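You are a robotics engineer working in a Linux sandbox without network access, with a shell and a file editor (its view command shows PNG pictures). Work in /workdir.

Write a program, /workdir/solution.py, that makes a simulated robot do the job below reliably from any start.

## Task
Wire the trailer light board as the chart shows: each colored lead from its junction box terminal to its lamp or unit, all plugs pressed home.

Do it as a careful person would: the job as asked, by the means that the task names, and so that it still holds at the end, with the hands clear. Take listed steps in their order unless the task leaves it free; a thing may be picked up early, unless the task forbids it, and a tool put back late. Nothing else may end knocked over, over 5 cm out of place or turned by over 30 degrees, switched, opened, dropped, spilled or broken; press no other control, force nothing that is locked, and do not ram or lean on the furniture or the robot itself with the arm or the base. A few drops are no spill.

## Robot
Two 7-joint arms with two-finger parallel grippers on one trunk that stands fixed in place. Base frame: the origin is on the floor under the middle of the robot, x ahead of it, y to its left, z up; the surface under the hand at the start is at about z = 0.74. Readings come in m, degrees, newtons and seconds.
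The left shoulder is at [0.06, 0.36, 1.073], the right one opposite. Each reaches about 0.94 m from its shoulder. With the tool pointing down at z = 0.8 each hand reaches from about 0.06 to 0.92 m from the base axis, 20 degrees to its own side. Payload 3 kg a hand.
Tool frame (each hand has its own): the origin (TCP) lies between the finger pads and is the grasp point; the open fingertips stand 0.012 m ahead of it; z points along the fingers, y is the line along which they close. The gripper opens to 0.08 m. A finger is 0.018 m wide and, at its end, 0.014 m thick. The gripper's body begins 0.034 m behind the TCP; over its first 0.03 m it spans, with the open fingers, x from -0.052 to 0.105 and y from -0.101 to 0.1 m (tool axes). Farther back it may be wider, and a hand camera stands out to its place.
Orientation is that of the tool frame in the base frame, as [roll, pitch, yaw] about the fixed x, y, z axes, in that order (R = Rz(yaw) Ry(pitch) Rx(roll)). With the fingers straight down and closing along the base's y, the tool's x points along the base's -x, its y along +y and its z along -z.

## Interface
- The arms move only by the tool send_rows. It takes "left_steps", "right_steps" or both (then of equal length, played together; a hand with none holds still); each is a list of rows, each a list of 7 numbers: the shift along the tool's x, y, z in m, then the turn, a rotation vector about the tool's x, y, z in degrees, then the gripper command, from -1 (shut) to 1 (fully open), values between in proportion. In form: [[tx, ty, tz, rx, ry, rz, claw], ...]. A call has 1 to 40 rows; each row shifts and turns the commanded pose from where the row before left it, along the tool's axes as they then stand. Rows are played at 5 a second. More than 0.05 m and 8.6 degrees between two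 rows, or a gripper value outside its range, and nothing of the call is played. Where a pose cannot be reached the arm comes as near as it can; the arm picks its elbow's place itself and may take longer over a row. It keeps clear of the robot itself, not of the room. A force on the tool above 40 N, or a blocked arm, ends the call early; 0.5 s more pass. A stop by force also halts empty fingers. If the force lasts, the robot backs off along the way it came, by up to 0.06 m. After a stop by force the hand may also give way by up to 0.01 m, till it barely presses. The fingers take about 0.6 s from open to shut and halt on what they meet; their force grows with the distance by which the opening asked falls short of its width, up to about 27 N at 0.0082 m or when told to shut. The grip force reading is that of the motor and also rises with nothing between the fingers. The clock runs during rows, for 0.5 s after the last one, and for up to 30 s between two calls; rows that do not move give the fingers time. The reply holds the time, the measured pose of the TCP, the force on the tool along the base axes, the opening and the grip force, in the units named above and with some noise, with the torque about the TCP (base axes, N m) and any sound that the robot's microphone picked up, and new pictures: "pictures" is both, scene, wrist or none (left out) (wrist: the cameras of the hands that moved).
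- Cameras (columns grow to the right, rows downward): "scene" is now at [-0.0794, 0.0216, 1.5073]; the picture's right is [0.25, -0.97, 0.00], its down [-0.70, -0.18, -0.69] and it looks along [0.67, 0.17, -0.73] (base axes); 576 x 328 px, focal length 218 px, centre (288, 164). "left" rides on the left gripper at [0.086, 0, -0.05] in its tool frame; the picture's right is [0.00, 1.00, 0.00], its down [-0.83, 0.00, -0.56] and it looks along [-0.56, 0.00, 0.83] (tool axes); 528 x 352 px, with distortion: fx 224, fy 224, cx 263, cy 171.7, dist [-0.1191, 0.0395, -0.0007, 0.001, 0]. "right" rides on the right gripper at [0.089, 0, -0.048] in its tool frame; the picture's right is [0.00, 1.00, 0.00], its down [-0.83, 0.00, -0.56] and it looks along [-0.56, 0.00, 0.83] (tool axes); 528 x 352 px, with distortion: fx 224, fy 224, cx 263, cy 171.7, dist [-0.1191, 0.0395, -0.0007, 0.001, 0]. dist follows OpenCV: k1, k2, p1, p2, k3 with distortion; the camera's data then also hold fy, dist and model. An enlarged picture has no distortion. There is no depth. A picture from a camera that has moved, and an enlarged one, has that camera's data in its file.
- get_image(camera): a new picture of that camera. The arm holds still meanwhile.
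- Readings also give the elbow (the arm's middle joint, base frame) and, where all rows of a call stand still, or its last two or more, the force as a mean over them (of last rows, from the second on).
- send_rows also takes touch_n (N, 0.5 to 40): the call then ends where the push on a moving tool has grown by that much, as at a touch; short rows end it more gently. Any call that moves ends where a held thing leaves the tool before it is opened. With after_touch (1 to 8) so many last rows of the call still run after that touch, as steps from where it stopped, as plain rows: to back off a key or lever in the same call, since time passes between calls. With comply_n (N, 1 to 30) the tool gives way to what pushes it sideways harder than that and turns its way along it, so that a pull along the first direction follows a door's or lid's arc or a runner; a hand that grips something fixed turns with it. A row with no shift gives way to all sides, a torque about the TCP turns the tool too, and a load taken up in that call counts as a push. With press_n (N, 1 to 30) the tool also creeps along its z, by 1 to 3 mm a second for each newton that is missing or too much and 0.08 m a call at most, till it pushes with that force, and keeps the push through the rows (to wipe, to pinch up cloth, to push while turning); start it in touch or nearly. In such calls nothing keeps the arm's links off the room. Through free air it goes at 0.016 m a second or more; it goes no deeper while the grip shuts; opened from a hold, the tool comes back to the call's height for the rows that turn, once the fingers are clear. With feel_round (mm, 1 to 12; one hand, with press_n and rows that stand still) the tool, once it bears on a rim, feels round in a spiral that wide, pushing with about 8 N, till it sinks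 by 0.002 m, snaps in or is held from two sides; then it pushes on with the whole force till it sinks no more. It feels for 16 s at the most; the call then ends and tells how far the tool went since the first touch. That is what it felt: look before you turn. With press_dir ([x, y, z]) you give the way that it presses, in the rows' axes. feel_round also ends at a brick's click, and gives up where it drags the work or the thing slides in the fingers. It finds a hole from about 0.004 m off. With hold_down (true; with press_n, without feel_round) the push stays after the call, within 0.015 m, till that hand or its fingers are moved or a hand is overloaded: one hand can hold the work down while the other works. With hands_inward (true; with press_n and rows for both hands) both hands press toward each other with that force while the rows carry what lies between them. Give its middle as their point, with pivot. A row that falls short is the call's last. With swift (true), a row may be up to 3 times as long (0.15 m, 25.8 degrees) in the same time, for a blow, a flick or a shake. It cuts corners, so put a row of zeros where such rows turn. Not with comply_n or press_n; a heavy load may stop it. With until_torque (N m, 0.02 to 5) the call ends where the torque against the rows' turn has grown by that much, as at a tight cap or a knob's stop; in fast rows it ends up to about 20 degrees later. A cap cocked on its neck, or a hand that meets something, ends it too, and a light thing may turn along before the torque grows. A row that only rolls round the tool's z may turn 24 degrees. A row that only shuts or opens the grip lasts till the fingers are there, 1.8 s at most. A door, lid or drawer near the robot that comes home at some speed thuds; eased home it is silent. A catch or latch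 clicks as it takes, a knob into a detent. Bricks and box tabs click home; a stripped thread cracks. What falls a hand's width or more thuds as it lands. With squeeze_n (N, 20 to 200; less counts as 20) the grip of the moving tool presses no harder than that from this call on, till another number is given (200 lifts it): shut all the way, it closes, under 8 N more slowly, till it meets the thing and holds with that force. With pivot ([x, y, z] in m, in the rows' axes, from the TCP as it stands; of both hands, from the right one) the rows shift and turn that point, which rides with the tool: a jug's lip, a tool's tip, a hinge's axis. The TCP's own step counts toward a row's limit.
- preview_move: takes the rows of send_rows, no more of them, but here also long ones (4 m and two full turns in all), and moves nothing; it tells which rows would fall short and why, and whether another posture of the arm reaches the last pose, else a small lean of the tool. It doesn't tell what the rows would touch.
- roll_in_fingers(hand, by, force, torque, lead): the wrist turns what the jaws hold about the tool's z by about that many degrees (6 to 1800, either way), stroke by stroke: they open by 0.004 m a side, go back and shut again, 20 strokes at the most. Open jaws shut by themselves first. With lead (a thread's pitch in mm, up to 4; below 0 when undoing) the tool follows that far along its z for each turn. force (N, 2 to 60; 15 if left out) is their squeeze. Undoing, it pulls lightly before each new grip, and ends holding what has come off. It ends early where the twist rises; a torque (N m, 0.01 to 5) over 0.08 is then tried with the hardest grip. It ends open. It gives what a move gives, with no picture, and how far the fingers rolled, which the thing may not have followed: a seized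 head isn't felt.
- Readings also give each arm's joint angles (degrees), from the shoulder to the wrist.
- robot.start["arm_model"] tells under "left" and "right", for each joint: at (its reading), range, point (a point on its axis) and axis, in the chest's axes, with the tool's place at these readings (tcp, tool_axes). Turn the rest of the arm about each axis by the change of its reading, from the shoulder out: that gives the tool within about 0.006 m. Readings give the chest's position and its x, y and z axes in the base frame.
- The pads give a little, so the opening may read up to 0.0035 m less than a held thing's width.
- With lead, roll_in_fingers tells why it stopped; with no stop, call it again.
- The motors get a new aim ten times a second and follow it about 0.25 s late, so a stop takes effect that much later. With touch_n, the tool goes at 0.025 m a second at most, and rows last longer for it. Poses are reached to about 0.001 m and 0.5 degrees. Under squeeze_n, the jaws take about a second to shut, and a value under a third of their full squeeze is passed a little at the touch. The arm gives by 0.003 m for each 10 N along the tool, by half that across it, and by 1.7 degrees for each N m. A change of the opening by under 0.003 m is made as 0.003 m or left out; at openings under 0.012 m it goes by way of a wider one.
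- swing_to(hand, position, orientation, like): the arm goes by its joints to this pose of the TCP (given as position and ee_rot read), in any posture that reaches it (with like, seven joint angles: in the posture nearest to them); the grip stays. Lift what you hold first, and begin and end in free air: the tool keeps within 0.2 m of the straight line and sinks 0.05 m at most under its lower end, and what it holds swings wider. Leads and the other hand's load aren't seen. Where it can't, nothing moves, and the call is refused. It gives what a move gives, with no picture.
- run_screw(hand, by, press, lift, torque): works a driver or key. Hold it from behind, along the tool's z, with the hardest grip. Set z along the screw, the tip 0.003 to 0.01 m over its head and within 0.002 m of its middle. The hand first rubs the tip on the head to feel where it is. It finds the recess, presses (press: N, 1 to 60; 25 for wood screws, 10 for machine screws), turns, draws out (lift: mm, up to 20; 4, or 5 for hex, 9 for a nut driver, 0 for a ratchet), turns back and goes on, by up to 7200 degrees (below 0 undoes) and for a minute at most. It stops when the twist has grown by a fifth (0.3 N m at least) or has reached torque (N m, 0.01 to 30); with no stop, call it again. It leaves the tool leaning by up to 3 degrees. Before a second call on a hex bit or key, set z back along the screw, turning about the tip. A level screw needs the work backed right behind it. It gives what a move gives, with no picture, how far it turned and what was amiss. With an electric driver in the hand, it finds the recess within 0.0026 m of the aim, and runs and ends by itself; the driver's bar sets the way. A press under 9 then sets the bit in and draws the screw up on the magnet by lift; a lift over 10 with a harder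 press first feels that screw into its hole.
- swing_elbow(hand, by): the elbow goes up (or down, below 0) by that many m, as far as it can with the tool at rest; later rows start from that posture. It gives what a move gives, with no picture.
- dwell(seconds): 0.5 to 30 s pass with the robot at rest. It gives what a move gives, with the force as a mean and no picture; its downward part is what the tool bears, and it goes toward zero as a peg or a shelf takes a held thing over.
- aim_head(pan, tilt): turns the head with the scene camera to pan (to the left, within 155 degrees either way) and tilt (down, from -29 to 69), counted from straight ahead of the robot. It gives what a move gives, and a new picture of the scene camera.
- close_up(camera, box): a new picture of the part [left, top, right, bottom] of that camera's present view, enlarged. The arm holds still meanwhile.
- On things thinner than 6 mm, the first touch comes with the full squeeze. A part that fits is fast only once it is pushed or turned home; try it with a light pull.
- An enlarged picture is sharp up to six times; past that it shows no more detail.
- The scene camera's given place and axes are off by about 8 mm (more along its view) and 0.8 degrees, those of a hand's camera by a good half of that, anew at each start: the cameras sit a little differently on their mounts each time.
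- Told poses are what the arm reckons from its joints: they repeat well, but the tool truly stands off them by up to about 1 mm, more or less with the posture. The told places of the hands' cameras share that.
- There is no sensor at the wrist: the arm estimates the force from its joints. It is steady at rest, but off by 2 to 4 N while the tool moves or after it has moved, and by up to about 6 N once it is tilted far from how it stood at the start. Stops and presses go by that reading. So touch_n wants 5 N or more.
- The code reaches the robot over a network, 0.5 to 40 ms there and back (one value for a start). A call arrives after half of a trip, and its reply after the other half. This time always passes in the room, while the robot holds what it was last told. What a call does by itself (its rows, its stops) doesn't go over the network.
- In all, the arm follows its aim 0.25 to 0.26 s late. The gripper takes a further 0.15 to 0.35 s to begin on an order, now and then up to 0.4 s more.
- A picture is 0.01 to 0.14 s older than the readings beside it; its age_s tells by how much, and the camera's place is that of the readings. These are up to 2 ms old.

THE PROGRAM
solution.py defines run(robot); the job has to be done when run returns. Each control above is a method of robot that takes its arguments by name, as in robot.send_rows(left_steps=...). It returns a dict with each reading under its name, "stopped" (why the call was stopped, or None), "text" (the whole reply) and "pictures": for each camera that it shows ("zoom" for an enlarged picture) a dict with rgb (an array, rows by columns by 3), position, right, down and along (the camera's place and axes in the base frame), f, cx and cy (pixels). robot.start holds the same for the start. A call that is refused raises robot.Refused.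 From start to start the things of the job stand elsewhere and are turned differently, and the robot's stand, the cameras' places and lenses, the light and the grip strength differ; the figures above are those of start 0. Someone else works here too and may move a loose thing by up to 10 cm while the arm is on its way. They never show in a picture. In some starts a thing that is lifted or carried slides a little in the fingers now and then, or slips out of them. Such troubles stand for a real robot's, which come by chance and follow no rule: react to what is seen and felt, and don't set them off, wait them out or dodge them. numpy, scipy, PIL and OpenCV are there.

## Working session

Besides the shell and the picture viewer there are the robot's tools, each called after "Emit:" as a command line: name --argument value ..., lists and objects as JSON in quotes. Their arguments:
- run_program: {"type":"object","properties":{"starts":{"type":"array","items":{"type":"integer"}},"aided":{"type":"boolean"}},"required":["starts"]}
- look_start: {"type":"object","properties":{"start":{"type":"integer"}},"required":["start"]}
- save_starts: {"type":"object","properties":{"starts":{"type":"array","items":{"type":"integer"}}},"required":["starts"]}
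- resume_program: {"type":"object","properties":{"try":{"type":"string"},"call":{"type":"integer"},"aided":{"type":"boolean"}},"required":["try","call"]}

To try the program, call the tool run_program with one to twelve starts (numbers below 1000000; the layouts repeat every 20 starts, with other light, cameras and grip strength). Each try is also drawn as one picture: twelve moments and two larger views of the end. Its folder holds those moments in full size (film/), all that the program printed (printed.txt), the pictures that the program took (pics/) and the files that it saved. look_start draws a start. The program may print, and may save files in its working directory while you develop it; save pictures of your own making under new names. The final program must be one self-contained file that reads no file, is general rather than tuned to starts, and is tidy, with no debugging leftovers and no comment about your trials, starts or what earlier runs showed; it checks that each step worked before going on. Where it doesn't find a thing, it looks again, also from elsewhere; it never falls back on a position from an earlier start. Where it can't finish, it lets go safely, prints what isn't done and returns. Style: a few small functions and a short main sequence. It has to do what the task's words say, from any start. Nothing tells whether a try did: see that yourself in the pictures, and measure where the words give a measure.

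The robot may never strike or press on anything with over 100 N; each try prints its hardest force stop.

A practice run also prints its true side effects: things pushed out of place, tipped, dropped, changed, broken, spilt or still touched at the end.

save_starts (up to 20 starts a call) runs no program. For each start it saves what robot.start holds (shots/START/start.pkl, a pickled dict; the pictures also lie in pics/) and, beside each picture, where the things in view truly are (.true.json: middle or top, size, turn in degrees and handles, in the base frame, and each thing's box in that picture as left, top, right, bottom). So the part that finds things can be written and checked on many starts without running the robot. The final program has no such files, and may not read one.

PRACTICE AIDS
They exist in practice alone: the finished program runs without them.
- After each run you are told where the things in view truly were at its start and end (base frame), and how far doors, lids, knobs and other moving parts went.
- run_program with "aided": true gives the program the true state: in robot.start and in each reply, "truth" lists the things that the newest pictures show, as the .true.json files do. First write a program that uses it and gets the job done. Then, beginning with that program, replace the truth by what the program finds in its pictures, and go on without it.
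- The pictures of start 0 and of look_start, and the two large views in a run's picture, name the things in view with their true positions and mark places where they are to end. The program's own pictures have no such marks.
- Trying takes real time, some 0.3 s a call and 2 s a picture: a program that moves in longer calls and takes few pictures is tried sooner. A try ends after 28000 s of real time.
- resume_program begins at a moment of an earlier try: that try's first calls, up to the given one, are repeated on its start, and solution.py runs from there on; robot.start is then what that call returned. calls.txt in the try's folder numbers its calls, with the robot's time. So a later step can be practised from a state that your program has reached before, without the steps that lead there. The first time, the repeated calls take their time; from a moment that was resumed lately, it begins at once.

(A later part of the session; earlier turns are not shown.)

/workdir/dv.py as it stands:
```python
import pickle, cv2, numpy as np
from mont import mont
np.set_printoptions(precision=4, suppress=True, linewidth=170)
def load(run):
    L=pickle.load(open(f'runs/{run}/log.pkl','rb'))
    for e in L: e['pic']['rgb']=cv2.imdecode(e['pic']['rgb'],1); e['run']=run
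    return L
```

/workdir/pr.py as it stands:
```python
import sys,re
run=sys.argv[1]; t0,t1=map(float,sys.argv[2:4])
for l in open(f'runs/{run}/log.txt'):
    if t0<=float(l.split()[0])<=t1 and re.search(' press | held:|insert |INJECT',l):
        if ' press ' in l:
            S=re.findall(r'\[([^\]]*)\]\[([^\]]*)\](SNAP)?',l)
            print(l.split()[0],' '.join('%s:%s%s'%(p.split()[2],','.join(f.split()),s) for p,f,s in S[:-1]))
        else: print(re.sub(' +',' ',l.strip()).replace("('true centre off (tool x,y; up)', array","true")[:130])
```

Emit:
run_program --starts '[135,121,127,134,128,139,129,122,136,137,123,120]' --aided true

```text
start 135: the program ran to its end; ended at 1183 s after 585 calls; force stops 0; side effects: none; picture: runs/025_start135/film.png
truly, at the start (base frame, m): yellow lead middle [0.516, -0.308, 0.743]; yellow plug middle [0.503, -0.178, 0.747], turned 9.0 degrees; yellow plug middle [0.529, -0.438, 0.747], turned -178.0 degrees; white lead middle [0.485, 0.3, 0.743]; white plug middle [0.513, 0.428, 0.747], turned -12.0 degrees; white plug middle [0.456, 0.173, 0.747], turned 167.0 degrees; blue lead middle [0.491, -0.23, 0.744]; blue plug middle [0.466, -0.102, 0.747], turned 12.0 degrees; blue plug middle [0.515, -0.359, 0.747], turned -159.0 degrees; brown lead middle [0.73, 0.397, 0.743]; brown plug middle [0.711, 0.526, 0.747], turned 9.0 degrees; brown plug middle [0.747, 0.267, 0.747], turned -173.0 degrees; purple lead middle [0.698, -0.305, 0.743]; purple plug middle [0.695, -0.174, 0.747], turned 4.0 degrees; purple plug middle [0.701, -0.436, 0.747], turned 178.0 degrees; green lead middle [0.603, 0.412, 0.743]
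truly, at the end (base frame, m): yellow lead middle [0.701, 0.175, 0.83]; yellow plug middle [0.729, 0.154, 0.797], turned 127.0 degrees; yellow plug middle [0.655, 0.136, 0.798], turned 177.0 degrees; white lead middle [0.614, 0.104, 0.828]; white plug middle [0.655, 0.093, 0.796], turned 9.0 degrees; white plug middle [0.576, 0.054, 0.797], turned -178.0 degrees; blue lead middle [0.613, 0.107, 0.842]; blue plug middle [0.575, 0.154, 0.797], turned 115.0 degrees; blue plug middle [0.655, 0.051, 0.797], turned 179.0 degrees; brown lead middle [0.708, 0.006, 0.83]; brown plug middle [0.654, 0.009, 0.798], turned 7.0 degrees; brown plug middle [0.73, 0.054, 0.797], turned 52.0 degrees; purple lead middle [0.631, -0.07, 0.823]; purple plug middle [0.576, -0.046, 0.798], turned -11.0 degrees; purple plug middle [0.656, -0.034, 0.798], turned 176.0 degrees; green lead middle [0.711, -0.09, 0.838]
0 #0 NEAR [1.5] [1]
1183 #584 wh:r ye:l bl:l pu:l br:r gr:r ++++++++++++ cpu 57

start 121: the program ran to its end; ended at 1237 s after 624 calls; force stops 0; side effects: none; picture: runs/025_start121/film.png
truly, at the start (base frame, m): yellow lead middle [0.515, -0.341, 0.743]; yellow plug middle [0.526, -0.211, 0.747], turned -2.0 degrees; yellow plug middle [0.504, -0.472, 0.747], turned 172.0 degrees; white lead middle [0.562, 0.306, 0.743]; white plug middle [0.547, 0.436, 0.747], turned 7.0 degrees; white plug middle [0.576, 0.176, 0.747], turned -174.0 degrees; blue lead middle [0.56, -0.357, 0.743]; blue plug middle [0.568, -0.227, 0.747], turned 0.0 degrees; blue plug middle [0.552, -0.488, 0.747], turned 174.0 degrees; brown lead middle [0.765, 0.251, 0.743]; brown plug middle [0.72, 0.373, 0.747], turned 21.0 degrees; brown plug middle [0.81, 0.128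, 0.747], turned -160.0 degrees; purple lead middle [0.78, -0.378, 0.743]; purple plug middle [0.752, -0.251, 0.747], turned 15.0 degrees; purple plug middle [0.808, -0.506, 0.747], turned -171.0 degrees; green lead middle [0.637, 0.354, 0.743]
truly, at the end (base frame, m): yellow lead middle [0.701, 0.125, 0.829]; yellow plug middle [0.729, 0.104, 0.797], turned 134.0 degrees; yellow plug middle [0.655, 0.086, 0.796], turned 173.0 degrees; white lead middle [0.62, 0.05, 0.829]; white plug middle [0.655, 0.042, 0.797], turned 10.0 degrees; white plug middle [0.576, 0.004, 0.798], turned 135.0 degrees; blue lead middle [0.611, 0.053, 0.839]; blue plug middle [0.575, 0.104, 0.798], turned 117.0 degrees; blue plug middle [0.655, 0.002, 0.798], turned 172.0 degrees; brown lead middle [0.708, -0.044, 0.83]; brown plug middle [0.655, -0.041, 0.797], turned 7.0 degrees; brown plug middle [0.73, 0.004, 0.797], turned 46.0 degrees; purple lead middle [0.623, -0.065, 0.85]; purple plug middle [0.576, -0.095, 0.798], turned -43.0 degrees; purple plug middle [0.655, -0.083, 0.797], turned -175.0 degrees; green lead middle [0.709, -0.139, 0.833]
0 #0 NEAR [1] [1]
1237 #623 wh:r bl:l ye:l br:r gr:r pu:r ++++++++++++ cpu 62

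start 127: the program ran to its end; ended at 1357 s after 694 calls; force stops 0; side effects: none; picture: runs/025_start127/film.png
truly, at the start (base frame, m): yellow lead middle [0.64, -0.255, 0.743]; yellow plug middle [0.64, -0.124, 0.747], turned 3.0 degrees; yellow plug middle [0.64, -0.385, 0.747], turned 177.0 degrees; white lead middle [0.472, 0.28, 0.743]; white plug middle [0.465, 0.411, 0.747], turned 3.0 degrees; white plug middle [0.478, 0.15, 0.747], turned -178.0 degrees; blue lead middle [0.492, -0.196, 0.743]; blue plug middle [0.444, -0.075, 0.747], turned 25.0 degrees; blue plug middle [0.541, -0.318, 0.747], turned -161.0 degrees; brown lead middle [0.714, 0.458, 0.743]; brown plug middle [0.693, 0.587, 0.747], turned 10.0 degrees; brown plug middle [0.735, 0.328, 0.747], turned -172.0 degrees; purple lead middle [0.732, -0.296, 0.743]; purple plug middle [0.702, -0.169, 0.747], turned 17.0 degrees; purple plug middle [0.763, -0.423, 0.747], turned -170.0 degrees; green lead middle [0.613, 0.456, 0.743]
truly, at the end (base frame, m): yellow lead middle [0.702, 0.224, 0.828]; yellow plug middle [0.73, 0.204, 0.796], turned 128.0 degrees; yellow plug middle [0.655, 0.186, 0.797], turned 178.0 degrees; white lead middle [0.637, 0.1, 0.837]; white plug middle [0.576, 0.104, 0.797], turned 57.0 degrees; white plug middle [0.655, 0.143, 0.797], turned -179.0 degrees; blue lead middle [0.611, 0.154, 0.836]; blue plug middle [0.576, 0.204, 0.797], turned 123.0 degrees; blue plug middle [0.655, 0.102, 0.798], turned 176.0 degrees; brown lead middle [0.7, 0.108, 0.826]; brown plug middle [0.73, 0.104, 0.797], turned 141.0 degrees; brown plug middle [0.655, 0.059, 0.796], turned -170.0 degrees; purple lead middle [0.634, -0.016, 0.825]; purple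 plug middle [0.576, 0.004, 0.796], turned 40.0 degrees; purple plug middle [0.655, 0.017, 0.796], turned 178.0 degrees; green lead middle [0.71, -0.04, 0.835]
0 #0 NEAR [1] [1]
1357 #693 bl:l wh:l pu:l ye:l br:l gr:r ++++++++++++ cpu 78

start 134: the program ran to its end; ended at 1160 s after 585 calls; force stops 0; side effects: none; picture: runs/025_start134/film.png
truly, at the start (base frame, m): yellow lead middle [0.63, -0.394, 0.743]; yellow plug middle [0.633, -0.263, 0.747], turned 2.0 degrees; yellow plug middle [0.627, -0.524, 0.747], turned 175.0 degrees; white lead middle [0.475, 0.298, 0.743]; white plug middle [0.505, 0.425, 0.747], turned -13.0 degrees; white plug middle [0.443, 0.17, 0.747], turned 166.0 degrees; blue lead middle [0.531, -0.317, 0.743]; blue plug middle [0.475, -0.199, 0.747], turned 28.0 degrees; blue plug middle [0.586, -0.436, 0.747], turned -157.0 degrees; brown lead middle [0.743, 0.246, 0.743]; brown plug middle [0.688, 0.364, 0.747], turned 21.0 degrees; brown plug middle [0.798, 0.127, 0.747], turned -156.0 degrees; purple lead middle [0.699, -0.392, 0.743]; purple plug middle [0.683, -0.262, 0.747], turned 10.0 degrees; purple plug middle [0.716, -0.522, 0.747], turned -176.0 degrees; green lead middle [0.69, 0.316, 0.743]
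truly, at the end (base frame, m): yellow lead middle [0.702, 0.124, 0.828]; yellow plug middle [0.729, 0.104, 0.797], turned 126.0 degrees; yellow plug middle [0.655, 0.085, 0.796], turned 173.0 degrees; white lead middle [0.613, 0.053, 0.827]; white plug middle [0.655, 0.043, 0.797], turned 9.0 degrees; white plug middle [0.576, 0.004, 0.798], turned -180.0 degrees; blue lead middle [0.613, 0.054, 0.84]; blue plug middle [0.576, 0.104, 0.797], turned 124.0 degrees; blue plug middle [0.655, 0.001, 0.796], turned 174.0 degrees; brown lead middle [0.709, -0.047, 0.834]; brown plug middle [0.655, -0.041, 0.798], turned 7.0 degrees; brown plug middle [0.73, 0.004, 0.798], turned 55.0 degrees; purple lead middle [0.63, -0.119, 0.823]; purple plug middle [0.576, -0.096, 0.796], turned -13.0 degrees; purple plug middle [0.655, -0.083, 0.796], turned 177.0 degrees; green lead middle [0.71, -0.14, 0.838]
0 #0 NEAR [1.5] [1]
1160 #584 wh:r bl:l pu:l ye:l br:r gr:r ++++++++++++ cpu 59

start 128: the program ran to its end; ended at 1302 s after 660 calls; force stops 0; side effects: none; picture: runs/025_start128/film.png
truly, at the start (base frame, m): yellow lead middle [0.686, -0.285, 0.743]; yellow plug middle [0.729, -0.161, 0.747], turned -16.0 degrees; yellow plug middle [0.644, -0.409, 0.747], turned 158.0 degrees; white lead middle [0.555, 0.445, 0.743]; white plug middle [0.541, 0.575, 0.747], turned 6.0 degrees; white plug middle [0.568, 0.314, 0.747], turned -175.0 degrees; blue lead middle [0.495, -0.21, 0.743]; blue plug middle [0.457, -0.085, 0.747], turned 20.0 degrees; blue plug middle [0.532, -0.335, 0.747], turned -166.0 degrees; brown lead middle [0.683, 0.425, 0.743]; brown plug middle [0.679, 0.556, 0.747], turned 2.0 degrees; brown plug middle [0.686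, 0.294, 0.747], turned -179.0 degrees; purple lead middle [0.787, -0.269, 0.743]; purple plug middle [0.81, -0.14, 0.747], turned -7.0 degrees; purple plug middle [0.764, -0.398, 0.747], turned 166.0 degrees; green lead middle [0.617, 0.429, 0.743]
truly, at the end (base frame, m): yellow lead middle [0.701, 0.223, 0.827]; yellow plug middle [0.729, 0.204, 0.797], turned 131.0 degrees; yellow plug middle [0.655, 0.185, 0.797], turned 171.0 degrees; white lead middle [0.632, 0.093, 0.834]; white plug middle [0.576, 0.104, 0.796], turned 1.0 degrees; white plug middle [0.655, 0.143, 0.797], turned -176.0 degrees; blue lead middle [0.614, 0.157, 0.843]; blue plug middle [0.576, 0.205, 0.798], turned 129.0 degrees; blue plug middle [0.655, 0.101, 0.797], turned 174.0 degrees; brown lead middle [0.699, 0.108, 0.823]; brown plug middle [0.73, 0.104, 0.797], turned 135.0 degrees; brown plug middle [0.655, 0.059, 0.797], turned -172.0 degrees; purple lead middle [0.63, -0.019, 0.822]; purple plug middle [0.576, 0.004, 0.798], turned -16.0 degrees; purple plug middle [0.655, 0.017, 0.797], turned 169.0 degrees; green lead middle [0.71, -0.039, 0.837]
0 #0 NEAR [1.5] [1]
1302 #659 bl:l pu:l wh:l ye:l br:l gr:r ++++++++++++ cpu 72

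start 139: the program ran to its end; ended at 1337 s after 682 calls; force stops 0; side effects: none; picture: runs/025_start139/film.png
truly, at the start (base frame, m): yellow lead middle [0.546, -0.246, 0.743]; yellow plug middle [0.562, -0.116, 0.747], turned -4.0 degrees; yellow plug middle [0.531, -0.375, 0.747], turned 170.0 degrees; white lead middle [0.49, 0.425, 0.743]; white plug middle [0.453, 0.55, 0.747], turned 17.0 degrees; white plug middle [0.527, 0.299, 0.747], turned -164.0 degrees; blue lead middle [0.592, -0.265, 0.743]; blue plug middle [0.599, -0.135, 0.747], turned 0.0 degrees; blue plug middle [0.586, -0.396, 0.747], turned 175.0 degrees; brown lead middle [0.783, 0.427, 0.743]; brown plug middle [0.796, 0.557, 0.747], turned -5.0 degrees; brown plug middle [0.77, 0.297, 0.747], turned 173.0 degrees; purple lead middle [0.712, -0.264, 0.743]; purple plug middle [0.687, -0.136, 0.747], turned 14.0 degrees; purple plug middle [0.738, -0.392, 0.747], turned -172.0 degrees; green lead middle [0.702, 0.43, 0.743]
truly, at the end (base frame, m): yellow lead middle [0.702, 0.225, 0.829]; yellow plug middle [0.73, 0.204, 0.796], turned 121.0 degrees; yellow plug middle [0.655, 0.186, 0.797], turned 177.0 degrees; white lead middle [0.628, 0.095, 0.842]; white plug middle [0.576, 0.105, 0.797], turned -4.0 degrees; white plug middle [0.655, 0.143, 0.797], turned -175.0 degrees; blue lead middle [0.612, 0.154, 0.838]; blue plug middle [0.576, 0.204, 0.798], turned 123.0 degrees; blue plug middle [0.655, 0.101, 0.797], turned 173.0 degrees; brown lead middle [0.698, 0.109, 0.824]; brown plug middle [0.73, 0.104, 0.796], turned 131.0 degrees; brown plug middle [0.655, 0.06, 0.797], turned -173.0 degrees; purple lead middle [0.631, -0.019, 0.823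]; purple plug middle [0.576, 0.004, 0.796], turned -12.0 degrees; purple plug middle [0.655, 0.017, 0.797], turned 175.0 degrees; green lead middle [0.711, -0.04, 0.838]
0 #0 NEAR [1.5] [1]
1337 #681 ye:l bl:l pu:l wh:l br:l gr:r ++++++++---++++ cpu 70

start 129: the program ran to its end; ended at 1285 s after 649 calls; force stops 0; side effects: none; picture: runs/025_start129/film.png
truly, at the start (base frame, m): yellow lead middle [0.641, -0.195, 0.743]; yellow plug middle [0.647, -0.064, 0.747], turned 1.0 degrees; yellow plug middle [0.636, -0.326, 0.747], turned 174.0 degrees; white lead middle [0.5, 0.356, 0.743]; white plug middle [0.53, 0.483, 0.747], turned -13.0 degrees; white plug middle [0.47, 0.228, 0.747], turned 166.0 degrees; blue lead middle [0.495, -0.084, 0.743]; blue plug middle [0.487, 0.046, 0.747], turned 7.0 degrees; brown lead middle [0.763, 0.472, 0.743]; brown plug middle [0.796, 0.598, 0.747], turned -14.0 degrees; brown plug middle [0.728, 0.346, 0.747], turned 164.0 degrees; purple lead middle [0.726, -0.198, 0.743]; purple plug middle [0.716, -0.068, 0.747], turned 7.0 degrees; purple plug middle [0.736, -0.329, 0.747], turned -179.0 degrees; green lead middle [0.566, 0.498, 0.743]; green plug middle [0.507, 0.614, 0.747], turned 28.0 degrees
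truly, at the end (base frame, m): yellow lead middle [0.703, 0.274, 0.83]; yellow plug middle [0.73, 0.254, 0.796], turned 114.0 degrees; yellow plug middle [0.655, 0.235, 0.796], turned 178.0 degrees; white lead middle [0.619, 0.147, 0.848]; white plug middle [0.575, 0.154, 0.797], turned -45.0 degrees; white plug middle [0.655, 0.193, 0.797], turned -173.0 degrees; blue lead middle [0.613, 0.205, 0.84]; blue plug middle [0.576, 0.254, 0.797], turned 123.0 degrees; blue plug middle [0.655, 0.151, 0.797], turned 173.0 degrees; brown lead middle [0.701, 0.158, 0.823]; brown plug middle [0.73, 0.154, 0.798], turned 135.0 degrees; brown plug middle [0.655, 0.11, 0.797], turned -172.0 degrees; purple lead middle [0.617, 0.029, 0.825]; purple plug middle [0.576, 0.053, 0.797], turned -59.0 degrees; purple plug middle [0.655, 0.066, 0.798], turned 178.0 degrees; green lead middle [0.711, 0.011, 0.841]
0 #0 NEAR [2] [1]
1285 #648 bl:l pu:l wh:l ye:l br:l gr:r ++++++++++++ cpu 72

start 122: the program ran to its end; ended at 1318 s after 663 calls; force stops 0; side effects: none; picture: runs/025_start122/film.png
truly, at the start (base frame, m): yellow lead middle [0.694, -0.332, 0.743]; yellow plug middle [0.693, -0.201, 0.747], turned 4.0 degrees; yellow plug middle [0.696, -0.463, 0.747], turned 177.0 degrees; white lead middle [0.614, 0.376, 0.743]; white plug middle [0.61, 0.507, 0.747], turned 2.0 degrees; white plug middle [0.617, 0.245, 0.747], turned -179.0 degrees; blue lead middle [0.546, -0.272, 0.743]; blue plug middle [0.51, -0.147, 0.747], turned 19.0 degrees; blue plug middle [0.582, -0.398, 0.747], turned -166.0 degrees; brown lead middle [0.783, 0.402, 0.743]; brown plug middle [0.809, 0.53, 0.747], turned -11.0 degrees; brown plug middle [0.757, 0.274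, 0.747], turned 168.0 degrees; purple lead middle [0.756, -0.321, 0.743]; purple plug middle [0.728, -0.194, 0.747], turned 15.0 degrees; purple plug middle [0.785, -0.449, 0.747], turned -171.0 degrees; green lead middle [0.558, 0.384, 0.743]
truly, at the end (base frame, m): yellow lead middle [0.752, 0.174, 0.828]; yellow plug middle [0.779, 0.154, 0.797], turned 120.0 degrees; yellow plug middle [0.705, 0.136, 0.797], turned 172.0 degrees; white lead middle [0.681, 0.044, 0.834]; white plug middle [0.626, 0.054, 0.797], turned -6.0 degrees; white plug middle [0.705, 0.092, 0.797], turned -174.0 degrees; blue lead middle [0.662, 0.104, 0.839]; blue plug middle [0.626, 0.154, 0.797], turned 121.0 degrees; blue plug middle [0.705, 0.051, 0.796], turned 177.0 degrees; brown lead middle [0.747, 0.061, 0.828]; brown plug middle [0.78, 0.055, 0.797], turned 133.0 degrees; brown plug middle [0.705, 0.01, 0.798], turned -174.0 degrees; purple lead middle [0.681, -0.069, 0.825]; purple plug middle [0.626, -0.046, 0.797], turned -19.0 degrees; purple plug middle [0.706, -0.033, 0.797], turned 179.0 degrees; green lead middle [0.761, -0.089, 0.836]
0 #0 NEAR [1.5] [1]
1318 #662 bl:l pu:l wh:l ye:l br:l gr:r ++++++++++++ cpu 72

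start 136: the program ran to its end; ended at 1326 s after 658 calls; force stops 0; side effects: none; picture: runs/025_start136/film.png
truly, at the start (base frame, m): yellow lead middle [0.692, -0.294, 0.743]; yellow plug middle [0.692, -0.164, 0.747], turned 3.0 degrees; yellow plug middle [0.693, -0.425, 0.747], turned 177.0 degrees; white lead middle [0.559, 0.27, 0.743]; white plug middle [0.615, 0.387, 0.747], turned -25.0 degrees; white plug middle [0.502, 0.152, 0.747], turned 154.0 degrees; blue lead middle [0.513, -0.175, 0.743]; blue plug middle [0.527, -0.045, 0.747], turned -2.0 degrees; blue plug middle [0.501, -0.305, 0.747], turned 172.0 degrees; brown lead middle [0.796, 0.374, 0.743]; brown plug middle [0.795, 0.504, 0.747], turned 1.0 degrees; brown plug middle [0.798, 0.243, 0.747], turned 180.0 degrees; purple lead middle [0.812, -0.268, 0.743]; purple plug middle [0.865, -0.149, 0.747], turned -21.0 degrees; purple plug middle [0.759, -0.388, 0.747], turned 153.0 degrees; green lead middle [0.725, 0.398, 0.743]
truly, at the end (base frame, m): yellow lead middle [0.753, 0.175, 0.829]; yellow plug middle [0.781, 0.154, 0.798], turned 122.0 degrees; yellow plug middle [0.705, 0.135, 0.797], turned 179.0 degrees; white lead middle [0.67, 0.046, 0.84]; white plug middle [0.626, 0.054, 0.797], turned -30.0 degrees; white plug middle [0.705, 0.093, 0.797], turned -174.0 degrees; blue lead middle [0.662, 0.103, 0.838]; blue plug middle [0.626, 0.154, 0.797], turned 126.0 degrees; blue plug middle [0.705, 0.051, 0.797], turned 175.0 degrees; brown lead middle [0.748, 0.061, 0.823]; brown plug middle [0.781, 0.055, 0.797], turned 134.0 degrees; brown plug middle [0.705, 0.01, 0.797], turned -152.0 degrees; purple lead middle [0.665, -0.072, 0.821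]; purple plug middle [0.626, -0.046, 0.796], turned -57.0 degrees; purple plug middle [0.705, -0.034, 0.796], turned 172.0 degrees; green lead middle [0.76, -0.091, 0.843]
0 #0 NEAR [2] [1]
1326 #657 bl:l wh:l pu:l ye:l br:l gr:r ++++++++++++ cpu 75

start 137: the program ran to its end; ended at 1375 s after 694 calls; force stops 0; side effects: none; picture: runs/025_start137/film.png
truly, at the start (base frame, m): yellow lead middle [0.737, -0.236, 0.743]; yellow plug middle [0.74, -0.106, 0.747], turned 2.0 degrees; yellow plug middle [0.734, -0.367, 0.747], turned 175.0 degrees; white lead middle [0.614, 0.473, 0.743]; white plug middle [0.66, 0.595, 0.747], turned -20.0 degrees; white plug middle [0.568, 0.35, 0.747], turned 158.0 degrees; blue lead middle [0.666, -0.225, 0.743]; blue plug middle [0.686, -0.096, 0.747], turned -6.0 degrees; blue plug middle [0.646, -0.355, 0.747], turned 169.0 degrees; brown lead middle [0.815, 0.494, 0.743]; brown plug middle [0.792, 0.623, 0.747], turned 11.0 degrees; brown plug middle [0.838, 0.365, 0.747], turned -171.0 degrees; purple lead middle [0.844, -0.212, 0.743]; purple plug middle [0.846, -0.081, 0.747], turned 2.0 degrees; purple plug middle [0.842, -0.343, 0.747], turned 176.0 degrees; green lead middle [0.718, 0.5, 0.743]
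truly, at the end (base frame, m): yellow lead middle [0.803, 0.272, 0.827]; yellow plug middle [0.83, 0.254, 0.797], turned 124.0 degrees; yellow plug middle [0.755, 0.235, 0.798], turned 170.0 degrees; white lead middle [0.733, 0.144, 0.835]; white plug middle [0.676, 0.154, 0.797], turned -3.0 degrees; white plug middle [0.755, 0.193, 0.797], turned -172.0 degrees; blue lead middle [0.711, 0.205, 0.839]; blue plug middle [0.676, 0.254, 0.797], turned 124.0 degrees; blue plug middle [0.755, 0.151, 0.797], turned 173.0 degrees; brown lead middle [0.802, 0.157, 0.82]; brown plug middle [0.83, 0.154, 0.797], turned 139.0 degrees; brown plug middle [0.755, 0.109, 0.797], turned -170.0 degrees; purple lead middle [0.729, 0.03, 0.822]; purple plug middle [0.676, 0.054, 0.797], turned -16.0 degrees; purple plug middle [0.755, 0.067, 0.796], turned -177.0 degrees; green lead middle [0.8, 0.069, 0.825]
0 #0 NEAR [1.5] [1]
1375 #693 bl:l pu:l wh:l ye:l br:l gr:l ++++++++++++ cpu 77

start 123: the program ran to its end; ended at 1167 s after 597 calls; force stops 0; side effects: none; picture: runs/025_start123/film.png
truly, at the start (base frame, m): yellow lead middle [0.65, -0.32, 0.743]; yellow plug middle [0.653, -0.189, 0.747], turned 2.0 degrees; yellow plug middle [0.646, -0.45, 0.747], turned 175.0 degrees; white lead middle [0.544, 0.348, 0.743]; white plug middle [0.592, 0.469, 0.747], turned -21.0 degrees; white plug middle [0.494, 0.226, 0.747], turned 157.0 degrees; blue lead middle [0.508, -0.325, 0.743]; blue plug middle [0.477, -0.199, 0.747], turned 17.0 degrees; blue plug middle [0.54, -0.452, 0.747], turned -169.0 degrees; brown lead middle [0.72, 0.405, 0.743]; brown plug middle [0.708, 0.535, 0.747], turned 6.0 degrees; brown plug middle [0.731, 0.274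, 0.747], turned -176.0 degrees; purple lead middle [0.697, -0.318, 0.743]; purple plug middle [0.71, -0.188, 0.747], turned -3.0 degrees; purple plug middle [0.685, -0.448, 0.747], turned 171.0 degrees; green lead middle [0.64, 0.398, 0.743]
truly, at the end (base frame, m): yellow lead middle [0.703, 0.175, 0.83]; yellow plug middle [0.73, 0.154, 0.797], turned 117.0 degrees; yellow plug middle [0.655, 0.136, 0.797], turned 179.0 degrees; white lead middle [0.62, 0.099, 0.832]; white plug middle [0.655, 0.092, 0.797], turned 9.0 degrees; white plug middle [0.576, 0.054, 0.797], turned 138.0 degrees; blue lead middle [0.613, 0.104, 0.833]; blue plug middle [0.576, 0.154, 0.796], turned 120.0 degrees; blue plug middle [0.656, 0.051, 0.797], turned 174.0 degrees; brown lead middle [0.709, 0.004, 0.832]; brown plug middle [0.655, 0.009, 0.797], turned 8.0 degrees; brown plug middle [0.73, 0.054, 0.797], turned 47.0 degrees; purple lead middle [0.637, -0.064, 0.819]; purple plug middle [0.576, -0.046, 0.798], turned 36.0 degrees; purple plug middle [0.656, -0.033, 0.798], turned 176.0 degrees; green lead middle [0.711, -0.09, 0.839]
0 #0 NEAR [1] [1]
1167 #596 bl:l pu:l wh:r ye:l br:r gr:r ++++++++++-++ cpu 58

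start 120: the program ran to its end; ended at 1368 s after 687 calls; force stops 0; side effects: none; picture: runs/025_start120/film.png
truly, at the start (base frame, m): yellow lead middle [0.65, -0.147, 0.743]; yellow plug middle [0.653, -0.017, 0.747], turned 2.0 degrees; yellow plug middle [0.647, -0.278, 0.747], turned 175.0 degrees; white lead middle [0.493, 0.504, 0.743]; white plug middle [0.486, 0.635, 0.747], turned 4.0 degrees; white plug middle [0.499, 0.374, 0.747], turned -178.0 degrees; blue lead middle [0.525, -0.095, 0.743]; blue plug middle [0.496, 0.033, 0.747], turned 16.0 degrees; blue plug middle [0.555, -0.222, 0.747], turned -169.0 degrees; brown lead middle [0.733, 0.503, 0.743]; brown plug middle [0.732, 0.634, 0.747], turned 1.0 degrees; brown plug middle [0.734, 0.372, 0.747], turned 180.0 degrees; purple lead middle [0.739, -0.164, 0.743]; purple plug middle [0.762, -0.035, 0.747], turned -7.0 degrees; purple plug middle [0.717, -0.293, 0.747], turned 167.0 degrees; green lead middle [0.632, 0.559, 0.743]
truly, at the end (base frame, m): yellow lead middle [0.703, 0.324, 0.828]; yellow plug middle [0.73, 0.304, 0.797], turned 122.0 degrees; yellow plug middle [0.655, 0.286, 0.798], turned 177.0 degrees; white lead middle [0.637, 0.201, 0.841]; white plug middle [0.576, 0.204, 0.797], turned 47.0 degrees; white plug middle [0.655, 0.243, 0.797], turned -173.0 degrees; blue lead middle [0.611, 0.256, 0.838]; blue plug middle [0.576, 0.305, 0.797], turned 132.0 degrees; blue plug middle [0.655, 0.201, 0.796], turned 174.0 degrees; brown lead middle [0.703, 0.207, 0.818]; brown plug middle [0.731, 0.204, 0.797], turned 135.0 degrees; brown plug middle [0.655, 0.16, 0.797], turned -170.0 degrees; purple lead middle [0.633, 0.084, 0.821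]; purple plug middle [0.576, 0.104, 0.798], turned 40.0 degrees; purple plug middle [0.655, 0.116, 0.798], turned 174.0 degrees; green lead middle [0.699, 0.121, 0.827]
0 #0 NEAR [1] [1]
1368 #686 bl:l pu:l wh:l ye:l br:l gr:l ++++++++++++ cpu 76
```

```bash
cd /workdir; cp -r src old/src_025; for r in runs/025_*; do grep -H "! " $r/log.txt | awk '$2!="" && substr($1,index($1,":")+1)+0>55' | cut -c10-190; done | head -30; python3 pr.py 025_start139 850 1150 | cut -c1-200; python3 t_loop.py 025_start139:680:purple,blue,white 025_start128:680:purple,blue,white 025_start135:700:purple,blue,white 025_start129:680:purple,blue,white 025_start136:700:purple,blue,white 025_start127:730:purple,blue,white; grep "inspect" runs/025_start{139,128,135,129,136,127}/log.txt | cut -c10-36 | tr '\n' ' '
```

```text
start137/log.txt:353 #178   ! short left [-1.6 -0.7 -8.4] [  7.7  45.5  17.9  76.2  -1.9  56.6 -68.9]
1020 #508 insert left TAIL
1022 #510 held: tip-nominal [ 1. 0. -0.1] true([-0.1, 0.2, -0.4]), 'tilt', 5) open 12.9 grip 31.6
1029 1.3:2,0,2 0.9:3,0,4 0.8:0,0,9 0.7:2,-1,12 0.6:5,-3,14
1041 1.:-1,0,-1 0.8:0,-2,2 0.8:-2,0,6 0.8:-2,0,11 0.7:-1,-1,14
1055 1.1:0,0,1 1.:0,-1,3 1.:0,-1,7 1.:2,-3,10 1.1:2,-4,13 1.1:3,-3,14
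1072 0.5:-1,-1,0 -0.2:-2,0,2 -1.1:-4,-1,4 -2.4:-5,-2,6 -3.2:-4,-4,7 -4.1:-4,-4,10 -4.7:-4,-4,11 -6.4:-4,-3,11 -7.9:1,-4,11SNAP
1106 #557 insert left LICENSE LAMP
1108 #559 held: tip-nominal [-0.9 -0. -0.4] true([ 0.3, -0.6, -0.6]), 'tilt', 0) open 13.100000000000001 grip 31.9
1122 1.4:0,-2,0 0.1:-1,-2,1 -0.8:-2,-3,4 -1.3:-2,-2,6 -1.9:-2,-4,8 -2.:1,-5,10 -3.:1,-5,11 -3.3:3,-6,12 -3.9:3,-6,14 -4.3:3,-4,18 -4.5:4,-4,19 -8.6:5,-3,16SNAP
start139/log.txt:233 #122 i start139/log.txt:415 #212 i start139/log.txt:607 #304 i start139/log.txt:682 #341 i start139/log.txt:866 #433 i start139/log.txt:944 #471 i start139/log.txt:1157 #588  start139/log.txt:1337 #681  start128/log.txt:235 #122 i start128/log.txt:427 #215 i start128/log.txt:506 #252 i start128/log.txt:690 #343 i start128/log.txt:872 #436 i start128/log.txt:947 #473 i start128/log.txt:1123 #565  start128/log.txt:1302 #659  start135/log.txt:250 #125 i start135/log.txt:436 #215 i start135/log.txt:624 #305 i start135/log.txt:810 #394 i start135/log.txt:998 #489 i start135/log.txt:1183 #584  start129/log.txt:233 #123 i start129/log.txt:422 #212 i start129/log.txt:500 #249 i start129/log.txt:684 #337 i start129/log.txt:861 #428 i start129/log.txt:938 #466 i start129/log.txt:1110 #556  start129/log.txt:1285 #648  start136/log.txt:244 #124 i start136/log.txt:326 #161 i start136/log.txt:521 #255 i start136/log.txt:714 #347 i start136/log.txt:894 #437 i start136/log.txt:972 #474 i start136/log.txt:1146 #565  start136/log.txt:1326 #657  start127/log.txt:232 #122 i start127/log.txt:309 #159 i start127/log.txt:492 #250 i start127/log.txt:682 #344 i start127/log.txt:863 #436 i start127/log.txt:938 #473 i start127/log.txt:1110 #563  start127/log.txt:1180 #600  start127/log.txt:1357 #693  
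```

View /workdir/view/a.png

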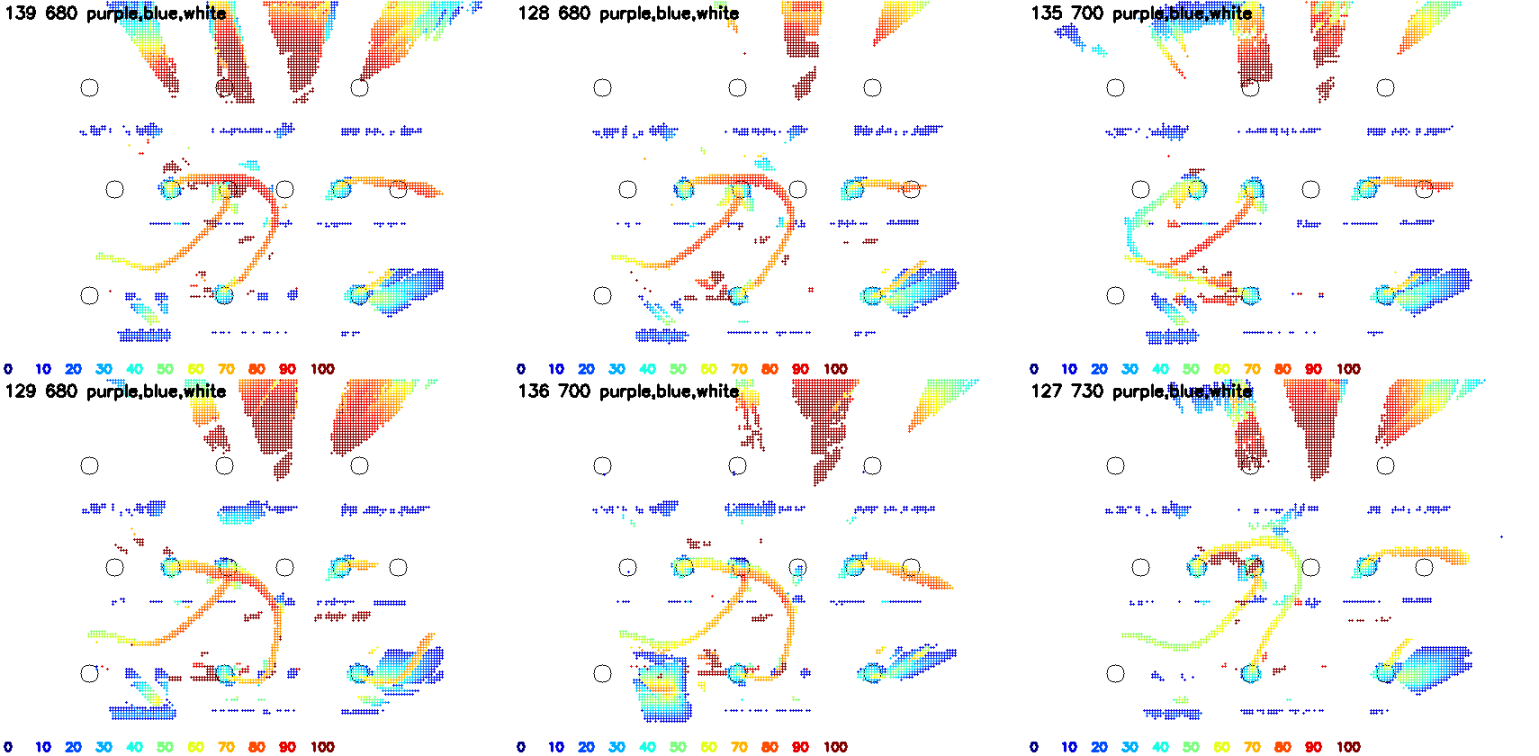

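```bash
cd /workdir; cat mk.sh; wc -l src/*.py; cat src/a_motion.py
```

```text
#!/bin/bash
cd /workdir
cat src/a_motion.py src/b_see.py src/c_plug.py src/d_job.py > lib.py
if [ "$1" = final ]; then cp lib.py solution.py; else cat lib.py src/z_dev.py $1 > solution.py; fi
python3 -m pyflakes solution.py 2>/dev/null; python3 -c "import ast;ast.parse(open('solution.py').read())"; wc -l lib.py
  135 src/a_motion.py
  131 src/b_see.py
  109 src/c_plug.py
  390 src/d_job.py
  130 src/p_proto.py
  131 src/p_scan.py
   49 src/x_fault.py
   25 src/x_ins.py
    9 src/x_loop.py
    3 src/x_p1.py
    9 src/x_pop.py
   16 src/x_see.py
  101 src/z_dev.py
 1238 total
"""Wires the trailer light board.

A plug lies flat but has to go in upright, so one hand (the giver) picks it up by its sides
and passes it to the other (the inserter), which takes it from behind and presses it home.
"""
from contextlib import suppress
from itertools import product

import cv2
import numpy as np
from scipy import ndimage
from scipy.optimize import least_squares, minimize
from scipy.spatial.transform import Rotation

AHEAD, LEFT, UP = np.eye(3)
DOWN = Rotation.from_euler("y", 180, degrees=True)


class Trouble(Exception):
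    """A step did not work."""


def unit(v):
    return np.asarray(v, float) / np.linalg.norm(v)


def turn(axis, degrees):
    return Rotation.from_euler(axis, degrees, degrees=True)


def facing(yaw, tilt=0):
    """Fingers down. At yaw 0 the camera is on the robot's side; a tilt above 0 raises it."""
    return turn("z", yaw) * DOWN * turn("y", tilt)


def frame(z, x):
    z = unit(z)
    x = unit(x - (x @ z) * z)
    return Rotation.from_matrix(np.c_[x, np.cross(z, x), z])


class Arm:
    def __init__(self, robot, readings, name):
        self.robot, self.readings, self.name = robot, readings, name
        self.side = 1 if name == "left" else -1
        self.shoulder = np.array([0.06, 0.36 * self.side, 1.073])
        self.outward = -90 * self.side
        self.gap, self.camera_offset, self.pops = 0.08, np.zeros(6), 0
        self.tip = np.zeros(3)  # of the plug that was last gripped, in tool axes
        self.other = self.board = None

    def read(self, what):
        return np.array(self.readings[f"{self.name}_{what}"])

    @property
    def pose(self):
        return self.read("position"), Rotation.from_euler("xyz", self.read("ee_rot"), degrees=True)

    @property
    def holds(self):
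        return self.gap == 0 and 0.0105 < self.read("opening") < 0.0155

    @property
    def upright(self):
        return self.tip[2] > 0.02

    def stretch(self, p, rot):
        """How far upper arm and forearm have to span for a pose."""
        z = rot.apply(UP)
        wrist = p - 0.207 * z - self.shoulder
        return np.hypot(wrist @ z, np.linalg.norm(np.cross(wrist, z)) - 0.088)

    def angles(self, rot):
        """An orientation as a lean and a yaw within the wrist's range, to be blended."""
        q = (rot * DOWN.inv()).as_quat()
        middle = -65 * self.side
        yaw = (np.degrees(2 * np.arctan2(q[2], q[3])) - middle + 180) % 360 - 180 + middle
        return np.r_[(rot * DOWN.inv() * turn("z", -yaw)).as_rotvec(degrees=True), yaw]

    def count(self, start, end, step):
        swing = np.linalg.norm(self.angles(end[1]) - self.angles(start[1]))
        return int(np.ceil(max(1, np.linalg.norm(end[0] - start[0]) / step, swing / 7)))

    def rows(self, start, end, count):
        (p, rot), rows = start, []
        for t in np.arange(1, count + 1) / count:
            a = (1 - t) * self.angles(start[1]) + t * self.angles(end[1])
            q, to = (1 - t) * start[0] + t * end[0], Rotation.from_rotvec(a[:3], degrees=True) * facing(a[3])
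            rows.append(np.r_[rot.inv().apply(q - p), (rot.inv() * to).as_rotvec(degrees=True),
                              self.gap / 0.04 - 1].tolist())
            p, rot = q, to
        return rows

    def go(self, *poses, gap=None, **options):
        self.gap = self.gap if gap is None else gap
        move({self: poses}, **options)

    def shift(self, by, **options):
        p, rot = self.pose
        self.go((p + by, rot), **options)

    def grip(self, gap):
        self.go(gap=gap, rest=4)

    def park(self):
        """Returns to a place high at the arm's own side, in its plain posture."""
        place = np.array([0.42, 0.5 * self.side, 1.05])
        self.go((place, facing(0)), loose=True)
        with suppress(self.robot.Refused):
            self.readings.update(self.robot.swing_to(hand=self.name, position=place.tolist(),
                                                     orientation=[180, 0, 180], like=[0, -20, 0, 140, 0, 30, 0]))


def move(routes, step=0.04, rest=0, loose=False, **options):
    """Takes one or both arms through their poses, in step with each other. Loose moves may fall short."""
    arms = list(routes)
    at, rows = {arm: arm.pose for arm in arms}, {arm: [] for arm in arms}
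    for poses in zip(*routes.values()):
        count = max(arm.count(at[arm], pose, step) for arm, pose in zip(arms, poses))
        for arm, pose in zip(arms, poses):
            rows[arm] += arm.rows(at[arm], pose, count)
            at[arm] = pose
    for arm in arms:
        rows[arm] += [[0, 0, 0, 0, 0, 0, arm.gap / 0.04 - 1]] * rest
    for first in range(0, len(rows[arms[0]]), 40):
        steps = {f"{arm.name}_steps": rows[arm][first:first + 40] for arm in arms}
        reply = arms[0].robot.send_rows(**steps, **options)
        arms[0].readings.update(reply)
        arms[0].pops += "pop" in reply["text"]
        if reply["stopped"] and not ("snap" in reply["text"] or "pop" in reply["text"]):  # these come with a jolt
            raise Trouble(f"a move was stopped: {reply['stopped']}")
    for arm in arms:
        if not loose and np.linalg.norm(arm.pose[0] - at[arm][0]) > 0.015:
            raise Trouble(f"the {arm.name} hand fell short of its place")
```

```bash
cd /workdir; cat src/b_see.py
```

```text
# The board: socket tops in its own frame, and the chart as (terminal, lamp or unit) for each lead.
SOCKETS = {
    "LEFT": (0, 0.105), "GROUND": (0, 0.063), "BRAKE": (0, 0.021),
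    "TAIL": (0, -0.021), "BACKUP": (0, -0.063), "RIGHT": (0, -0.105),
    "LEFT LAMP": (0.075, 0.124), "LICENSE LAMP": (0.075, 0.024), "RIGHT LAMP": (0.075, -0.076),
    "BRAKE BOX": (-0.079, 0.124), "GROUND BLOCK": (-0.079, 0.024), "BACKUP LAMP": (-0.079, -0.076),
}
CHART = {
    "brown": ("TAIL", "LICENSE LAMP"), "green": ("RIGHT", "RIGHT LAMP"), "yellow": ("LEFT", "LEFT LAMP"),
    "purple": ("BACKUP", "BACKUP LAMP"), "white": ("GROUND", "GROUND BLOCK"), "blue": ("BRAKE", "BRAKE BOX"),
}
BOARD_HEIGHT = 0.042
CAMERA_PLACE, CAMERA_AXES = np.array([0.087, 0, -0.049]), np.array([[0, 1, 0], [-0.827, 0, -0.562], [-0.562, 0, 0.827]])


class View:
    """A picture without distortion, its camera corrected by an offset (shift, rotation vector)."""

    def __init__(self, picture, offset=np.zeros(6)):
        self.picture, self.rgb = picture, np.float32(picture["rgb"])
        axes = np.array([picture["right"], picture["down"], picture["along"]])
        self.position = picture["position"] + offset[:3] @ axes
        self.axes = Rotation.from_rotvec(offset[3:]).as_matrix() @ axes

    def project(self, points):
        q = (points - self.position) @ self.axes.T
        return q[..., :2] / q[..., 2:] * self.picture["f"] + [self.picture["cx"], self.picture["cy"]]

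    def sample(self, points):
        uv = np.float32(self.project(points))
        return cv2.remap(self.rgb, uv, None, cv2.INTER_LINEAR, borderValue=(np.nan,) * 3)


def grid(centre, half, pitch):
    """Points of a level square; rows run along x and columns along y."""
    ticks = np.arange(-round(half / pitch), round(half / pitch) + 1) * pitch
    return centre + ticks[:, None, None] * AHEAD + ticks[None, :, None] * LEFT


def look(arm, point, radius):
    """An enlarged picture of what lies within the radius of the point, by the hand's camera."""
    p, rot = arm.pose
    q = CAMERA_AXES @ (rot.inv().apply(point - p) - CAMERA_PLACE)
    size, xy = np.array([528, 352]), q[:2] / q[2]
    half = size * np.clip(224 * radius / q[2] / 352, 0.1, 0.5)
    middle = np.clip(size / 2 + 224 * xy / (1 + 0.1 * xy @ xy), half, size - half)
    box = np.r_[middle - half, middle + half].round().astype(int).tolist()
    return View(arm.robot.close_up(camera=arm.name, box=box)["pictures"]["zoom"], arm.camera_offset)


def aim_camera(arm, target, rot, distance):
    place = target - rot.apply(CAMERA_PLACE + distance * CAMERA_AXES[2])
    arm.go((place, rot), rest=2, loose=True)


def spot_board(view):
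    """The board's rough place in a wide view: a patch of its outline that is cooler than the wood round it."""
    points = grid(np.array([0.65, 0.1, 0.782]), 0.5, 0.004)
    rgb = view.sample(points)
    warmth = (rgb[..., 0] - rgb[..., 2]) / (rgb.sum(2) + 30)
    x, y, _ = grid(np.zeros(3), 0.172, 0.004).transpose(2, 0, 1)
    wood = ~((abs(y) < 0.14) & (x < 0.095) & (x > -0.14) & ~((abs(y) < 0.05) & (x < -0.058)))
    fit = cv2.matchTemplate(np.nan_to_num(warmth, nan=np.nanmedian(warmth)), np.float32(wood[:-10]),
                            cv2.TM_CCOEFF_NORMED)
    row, column = np.unravel_index(fit.argmax(), fit.shape)
    return points[row + 43, column + 43]


def find_holes(view, centre, half):
    """Places near the centre, at its height, that look like a socket: a dark hole in a bright ring."""
    points = grid(centre, half, 0.0004)
    grey = np.nan_to_num(view.sample(points).min(2))
    radius = np.linalg.norm(grid(np.zeros(3), 0.0052, 0.0004), axis=2)
    ring, hole = np.exp(-((radius - 0.0034) / 0.0006) ** 2), 1 / (1 + np.exp((radius - 0.0028) / 0.0002))
    fit = np.pad(np.max([cv2.matchTemplate(grey, np.float32(ring * brightness - hole), cv2.TM_CCOEFF_NORMED)
                         for brightness in (0.3, 1.5, 6)], axis=0), 13)
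    found = []
    for r, c in np.argwhere((fit == ndimage.maximum_filter(fit, 15)) & (fit > 0.68)):
        nudge = [(a - d) / (a - 2 * b + d) / 2 for a, b, d in (fit[r - 1:r + 2, c], fit[r, c - 1:c + 2])]
        found.append(points[r, c] + 0.0004 * np.r_[nudge, 0])
    return np.reshape(found, (-1, 3))


def socket_places(board):
    """All sockets of a board given as x, y, z and yaw."""
    return board[:3] + turn("z", board[3]).apply([(*xy, 0) for xy in SOCKETS.values()])


class Board:
    """The board's sockets, the height of a plug that lies on the table, and the x of a free strip in front."""

    def __init__(self, pose):
        self.middle, self.sockets = pose[:3], dict(zip(SOCKETS, socket_places(pose)))
        self.level, self.strip = pose[2] - BOARD_HEIGHT + 0.007, pose[0] - 0.255


def match_sockets(holes, board):
    """Pairs (socket number, hole) for the placing of the board, near the given one, that explains most holes."""
    best = []
    for yaw in range(-30, 31, 2):
        gaps = holes[None] - socket_places(np.r_[board[:3], board[3] + yaw])[:, None]
        for shift in gaps[np.linalg.norm(gaps, axis=2) < 0.1]:
            pairs = np.argwhere(np.linalg.norm(gaps - shift, axis=2) < 0.006)
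            if len(pairs) > len(best):
                best = [(number, holes[hole]) for number, hole in pairs]
    return best if len(best) >= 7 else []


def survey(arm, board):
    """Views the sockets from several sides, to measure the board's pose and the offset of the hand's camera."""
    sightings = []
    for yaw, tilt, distance in ((0, 0, 0.27), (-0.4, -10, 0.27), (0.2, -22, 0.27), (0.5, 12, 0.25), (1, 0, 0.23)):
        centre = board[:3] - 0.01 * AHEAD
        aim_camera(arm, centre, facing(yaw * arm.outward, tilt), distance)
        view = look(arm, centre, 0.125)
        pairs = match_sockets(find_holes(view, centre, 0.2), board)
        if pairs:
            numbers, holes = [n for n, _ in pairs], np.array([hole for _, hole in pairs])
            sightings.append((view.picture, numbers, view.project(holes)))
            board = board + np.r_[np.mean(holes - socket_places(board)[numbers], axis=0), 0]
    if len(sightings) < 3:
        raise Trouble("the board's sockets were not found")

    def misses(x):
        return np.concatenate([(View(picture, x[4:]).project(socket_places(x[:4])[numbers]) - seen).ravel()
                               for picture, numbers, seen in sightings] + [x[4:7] * 50])

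    fit = least_squares(misses, np.r_[board, arm.camera_offset], loss="soft_l1", f_scale=0.3, x_scale="jac")
    arm.board, arm.camera_offset = Board(fit.x[:4]), fit.x[4:]
```

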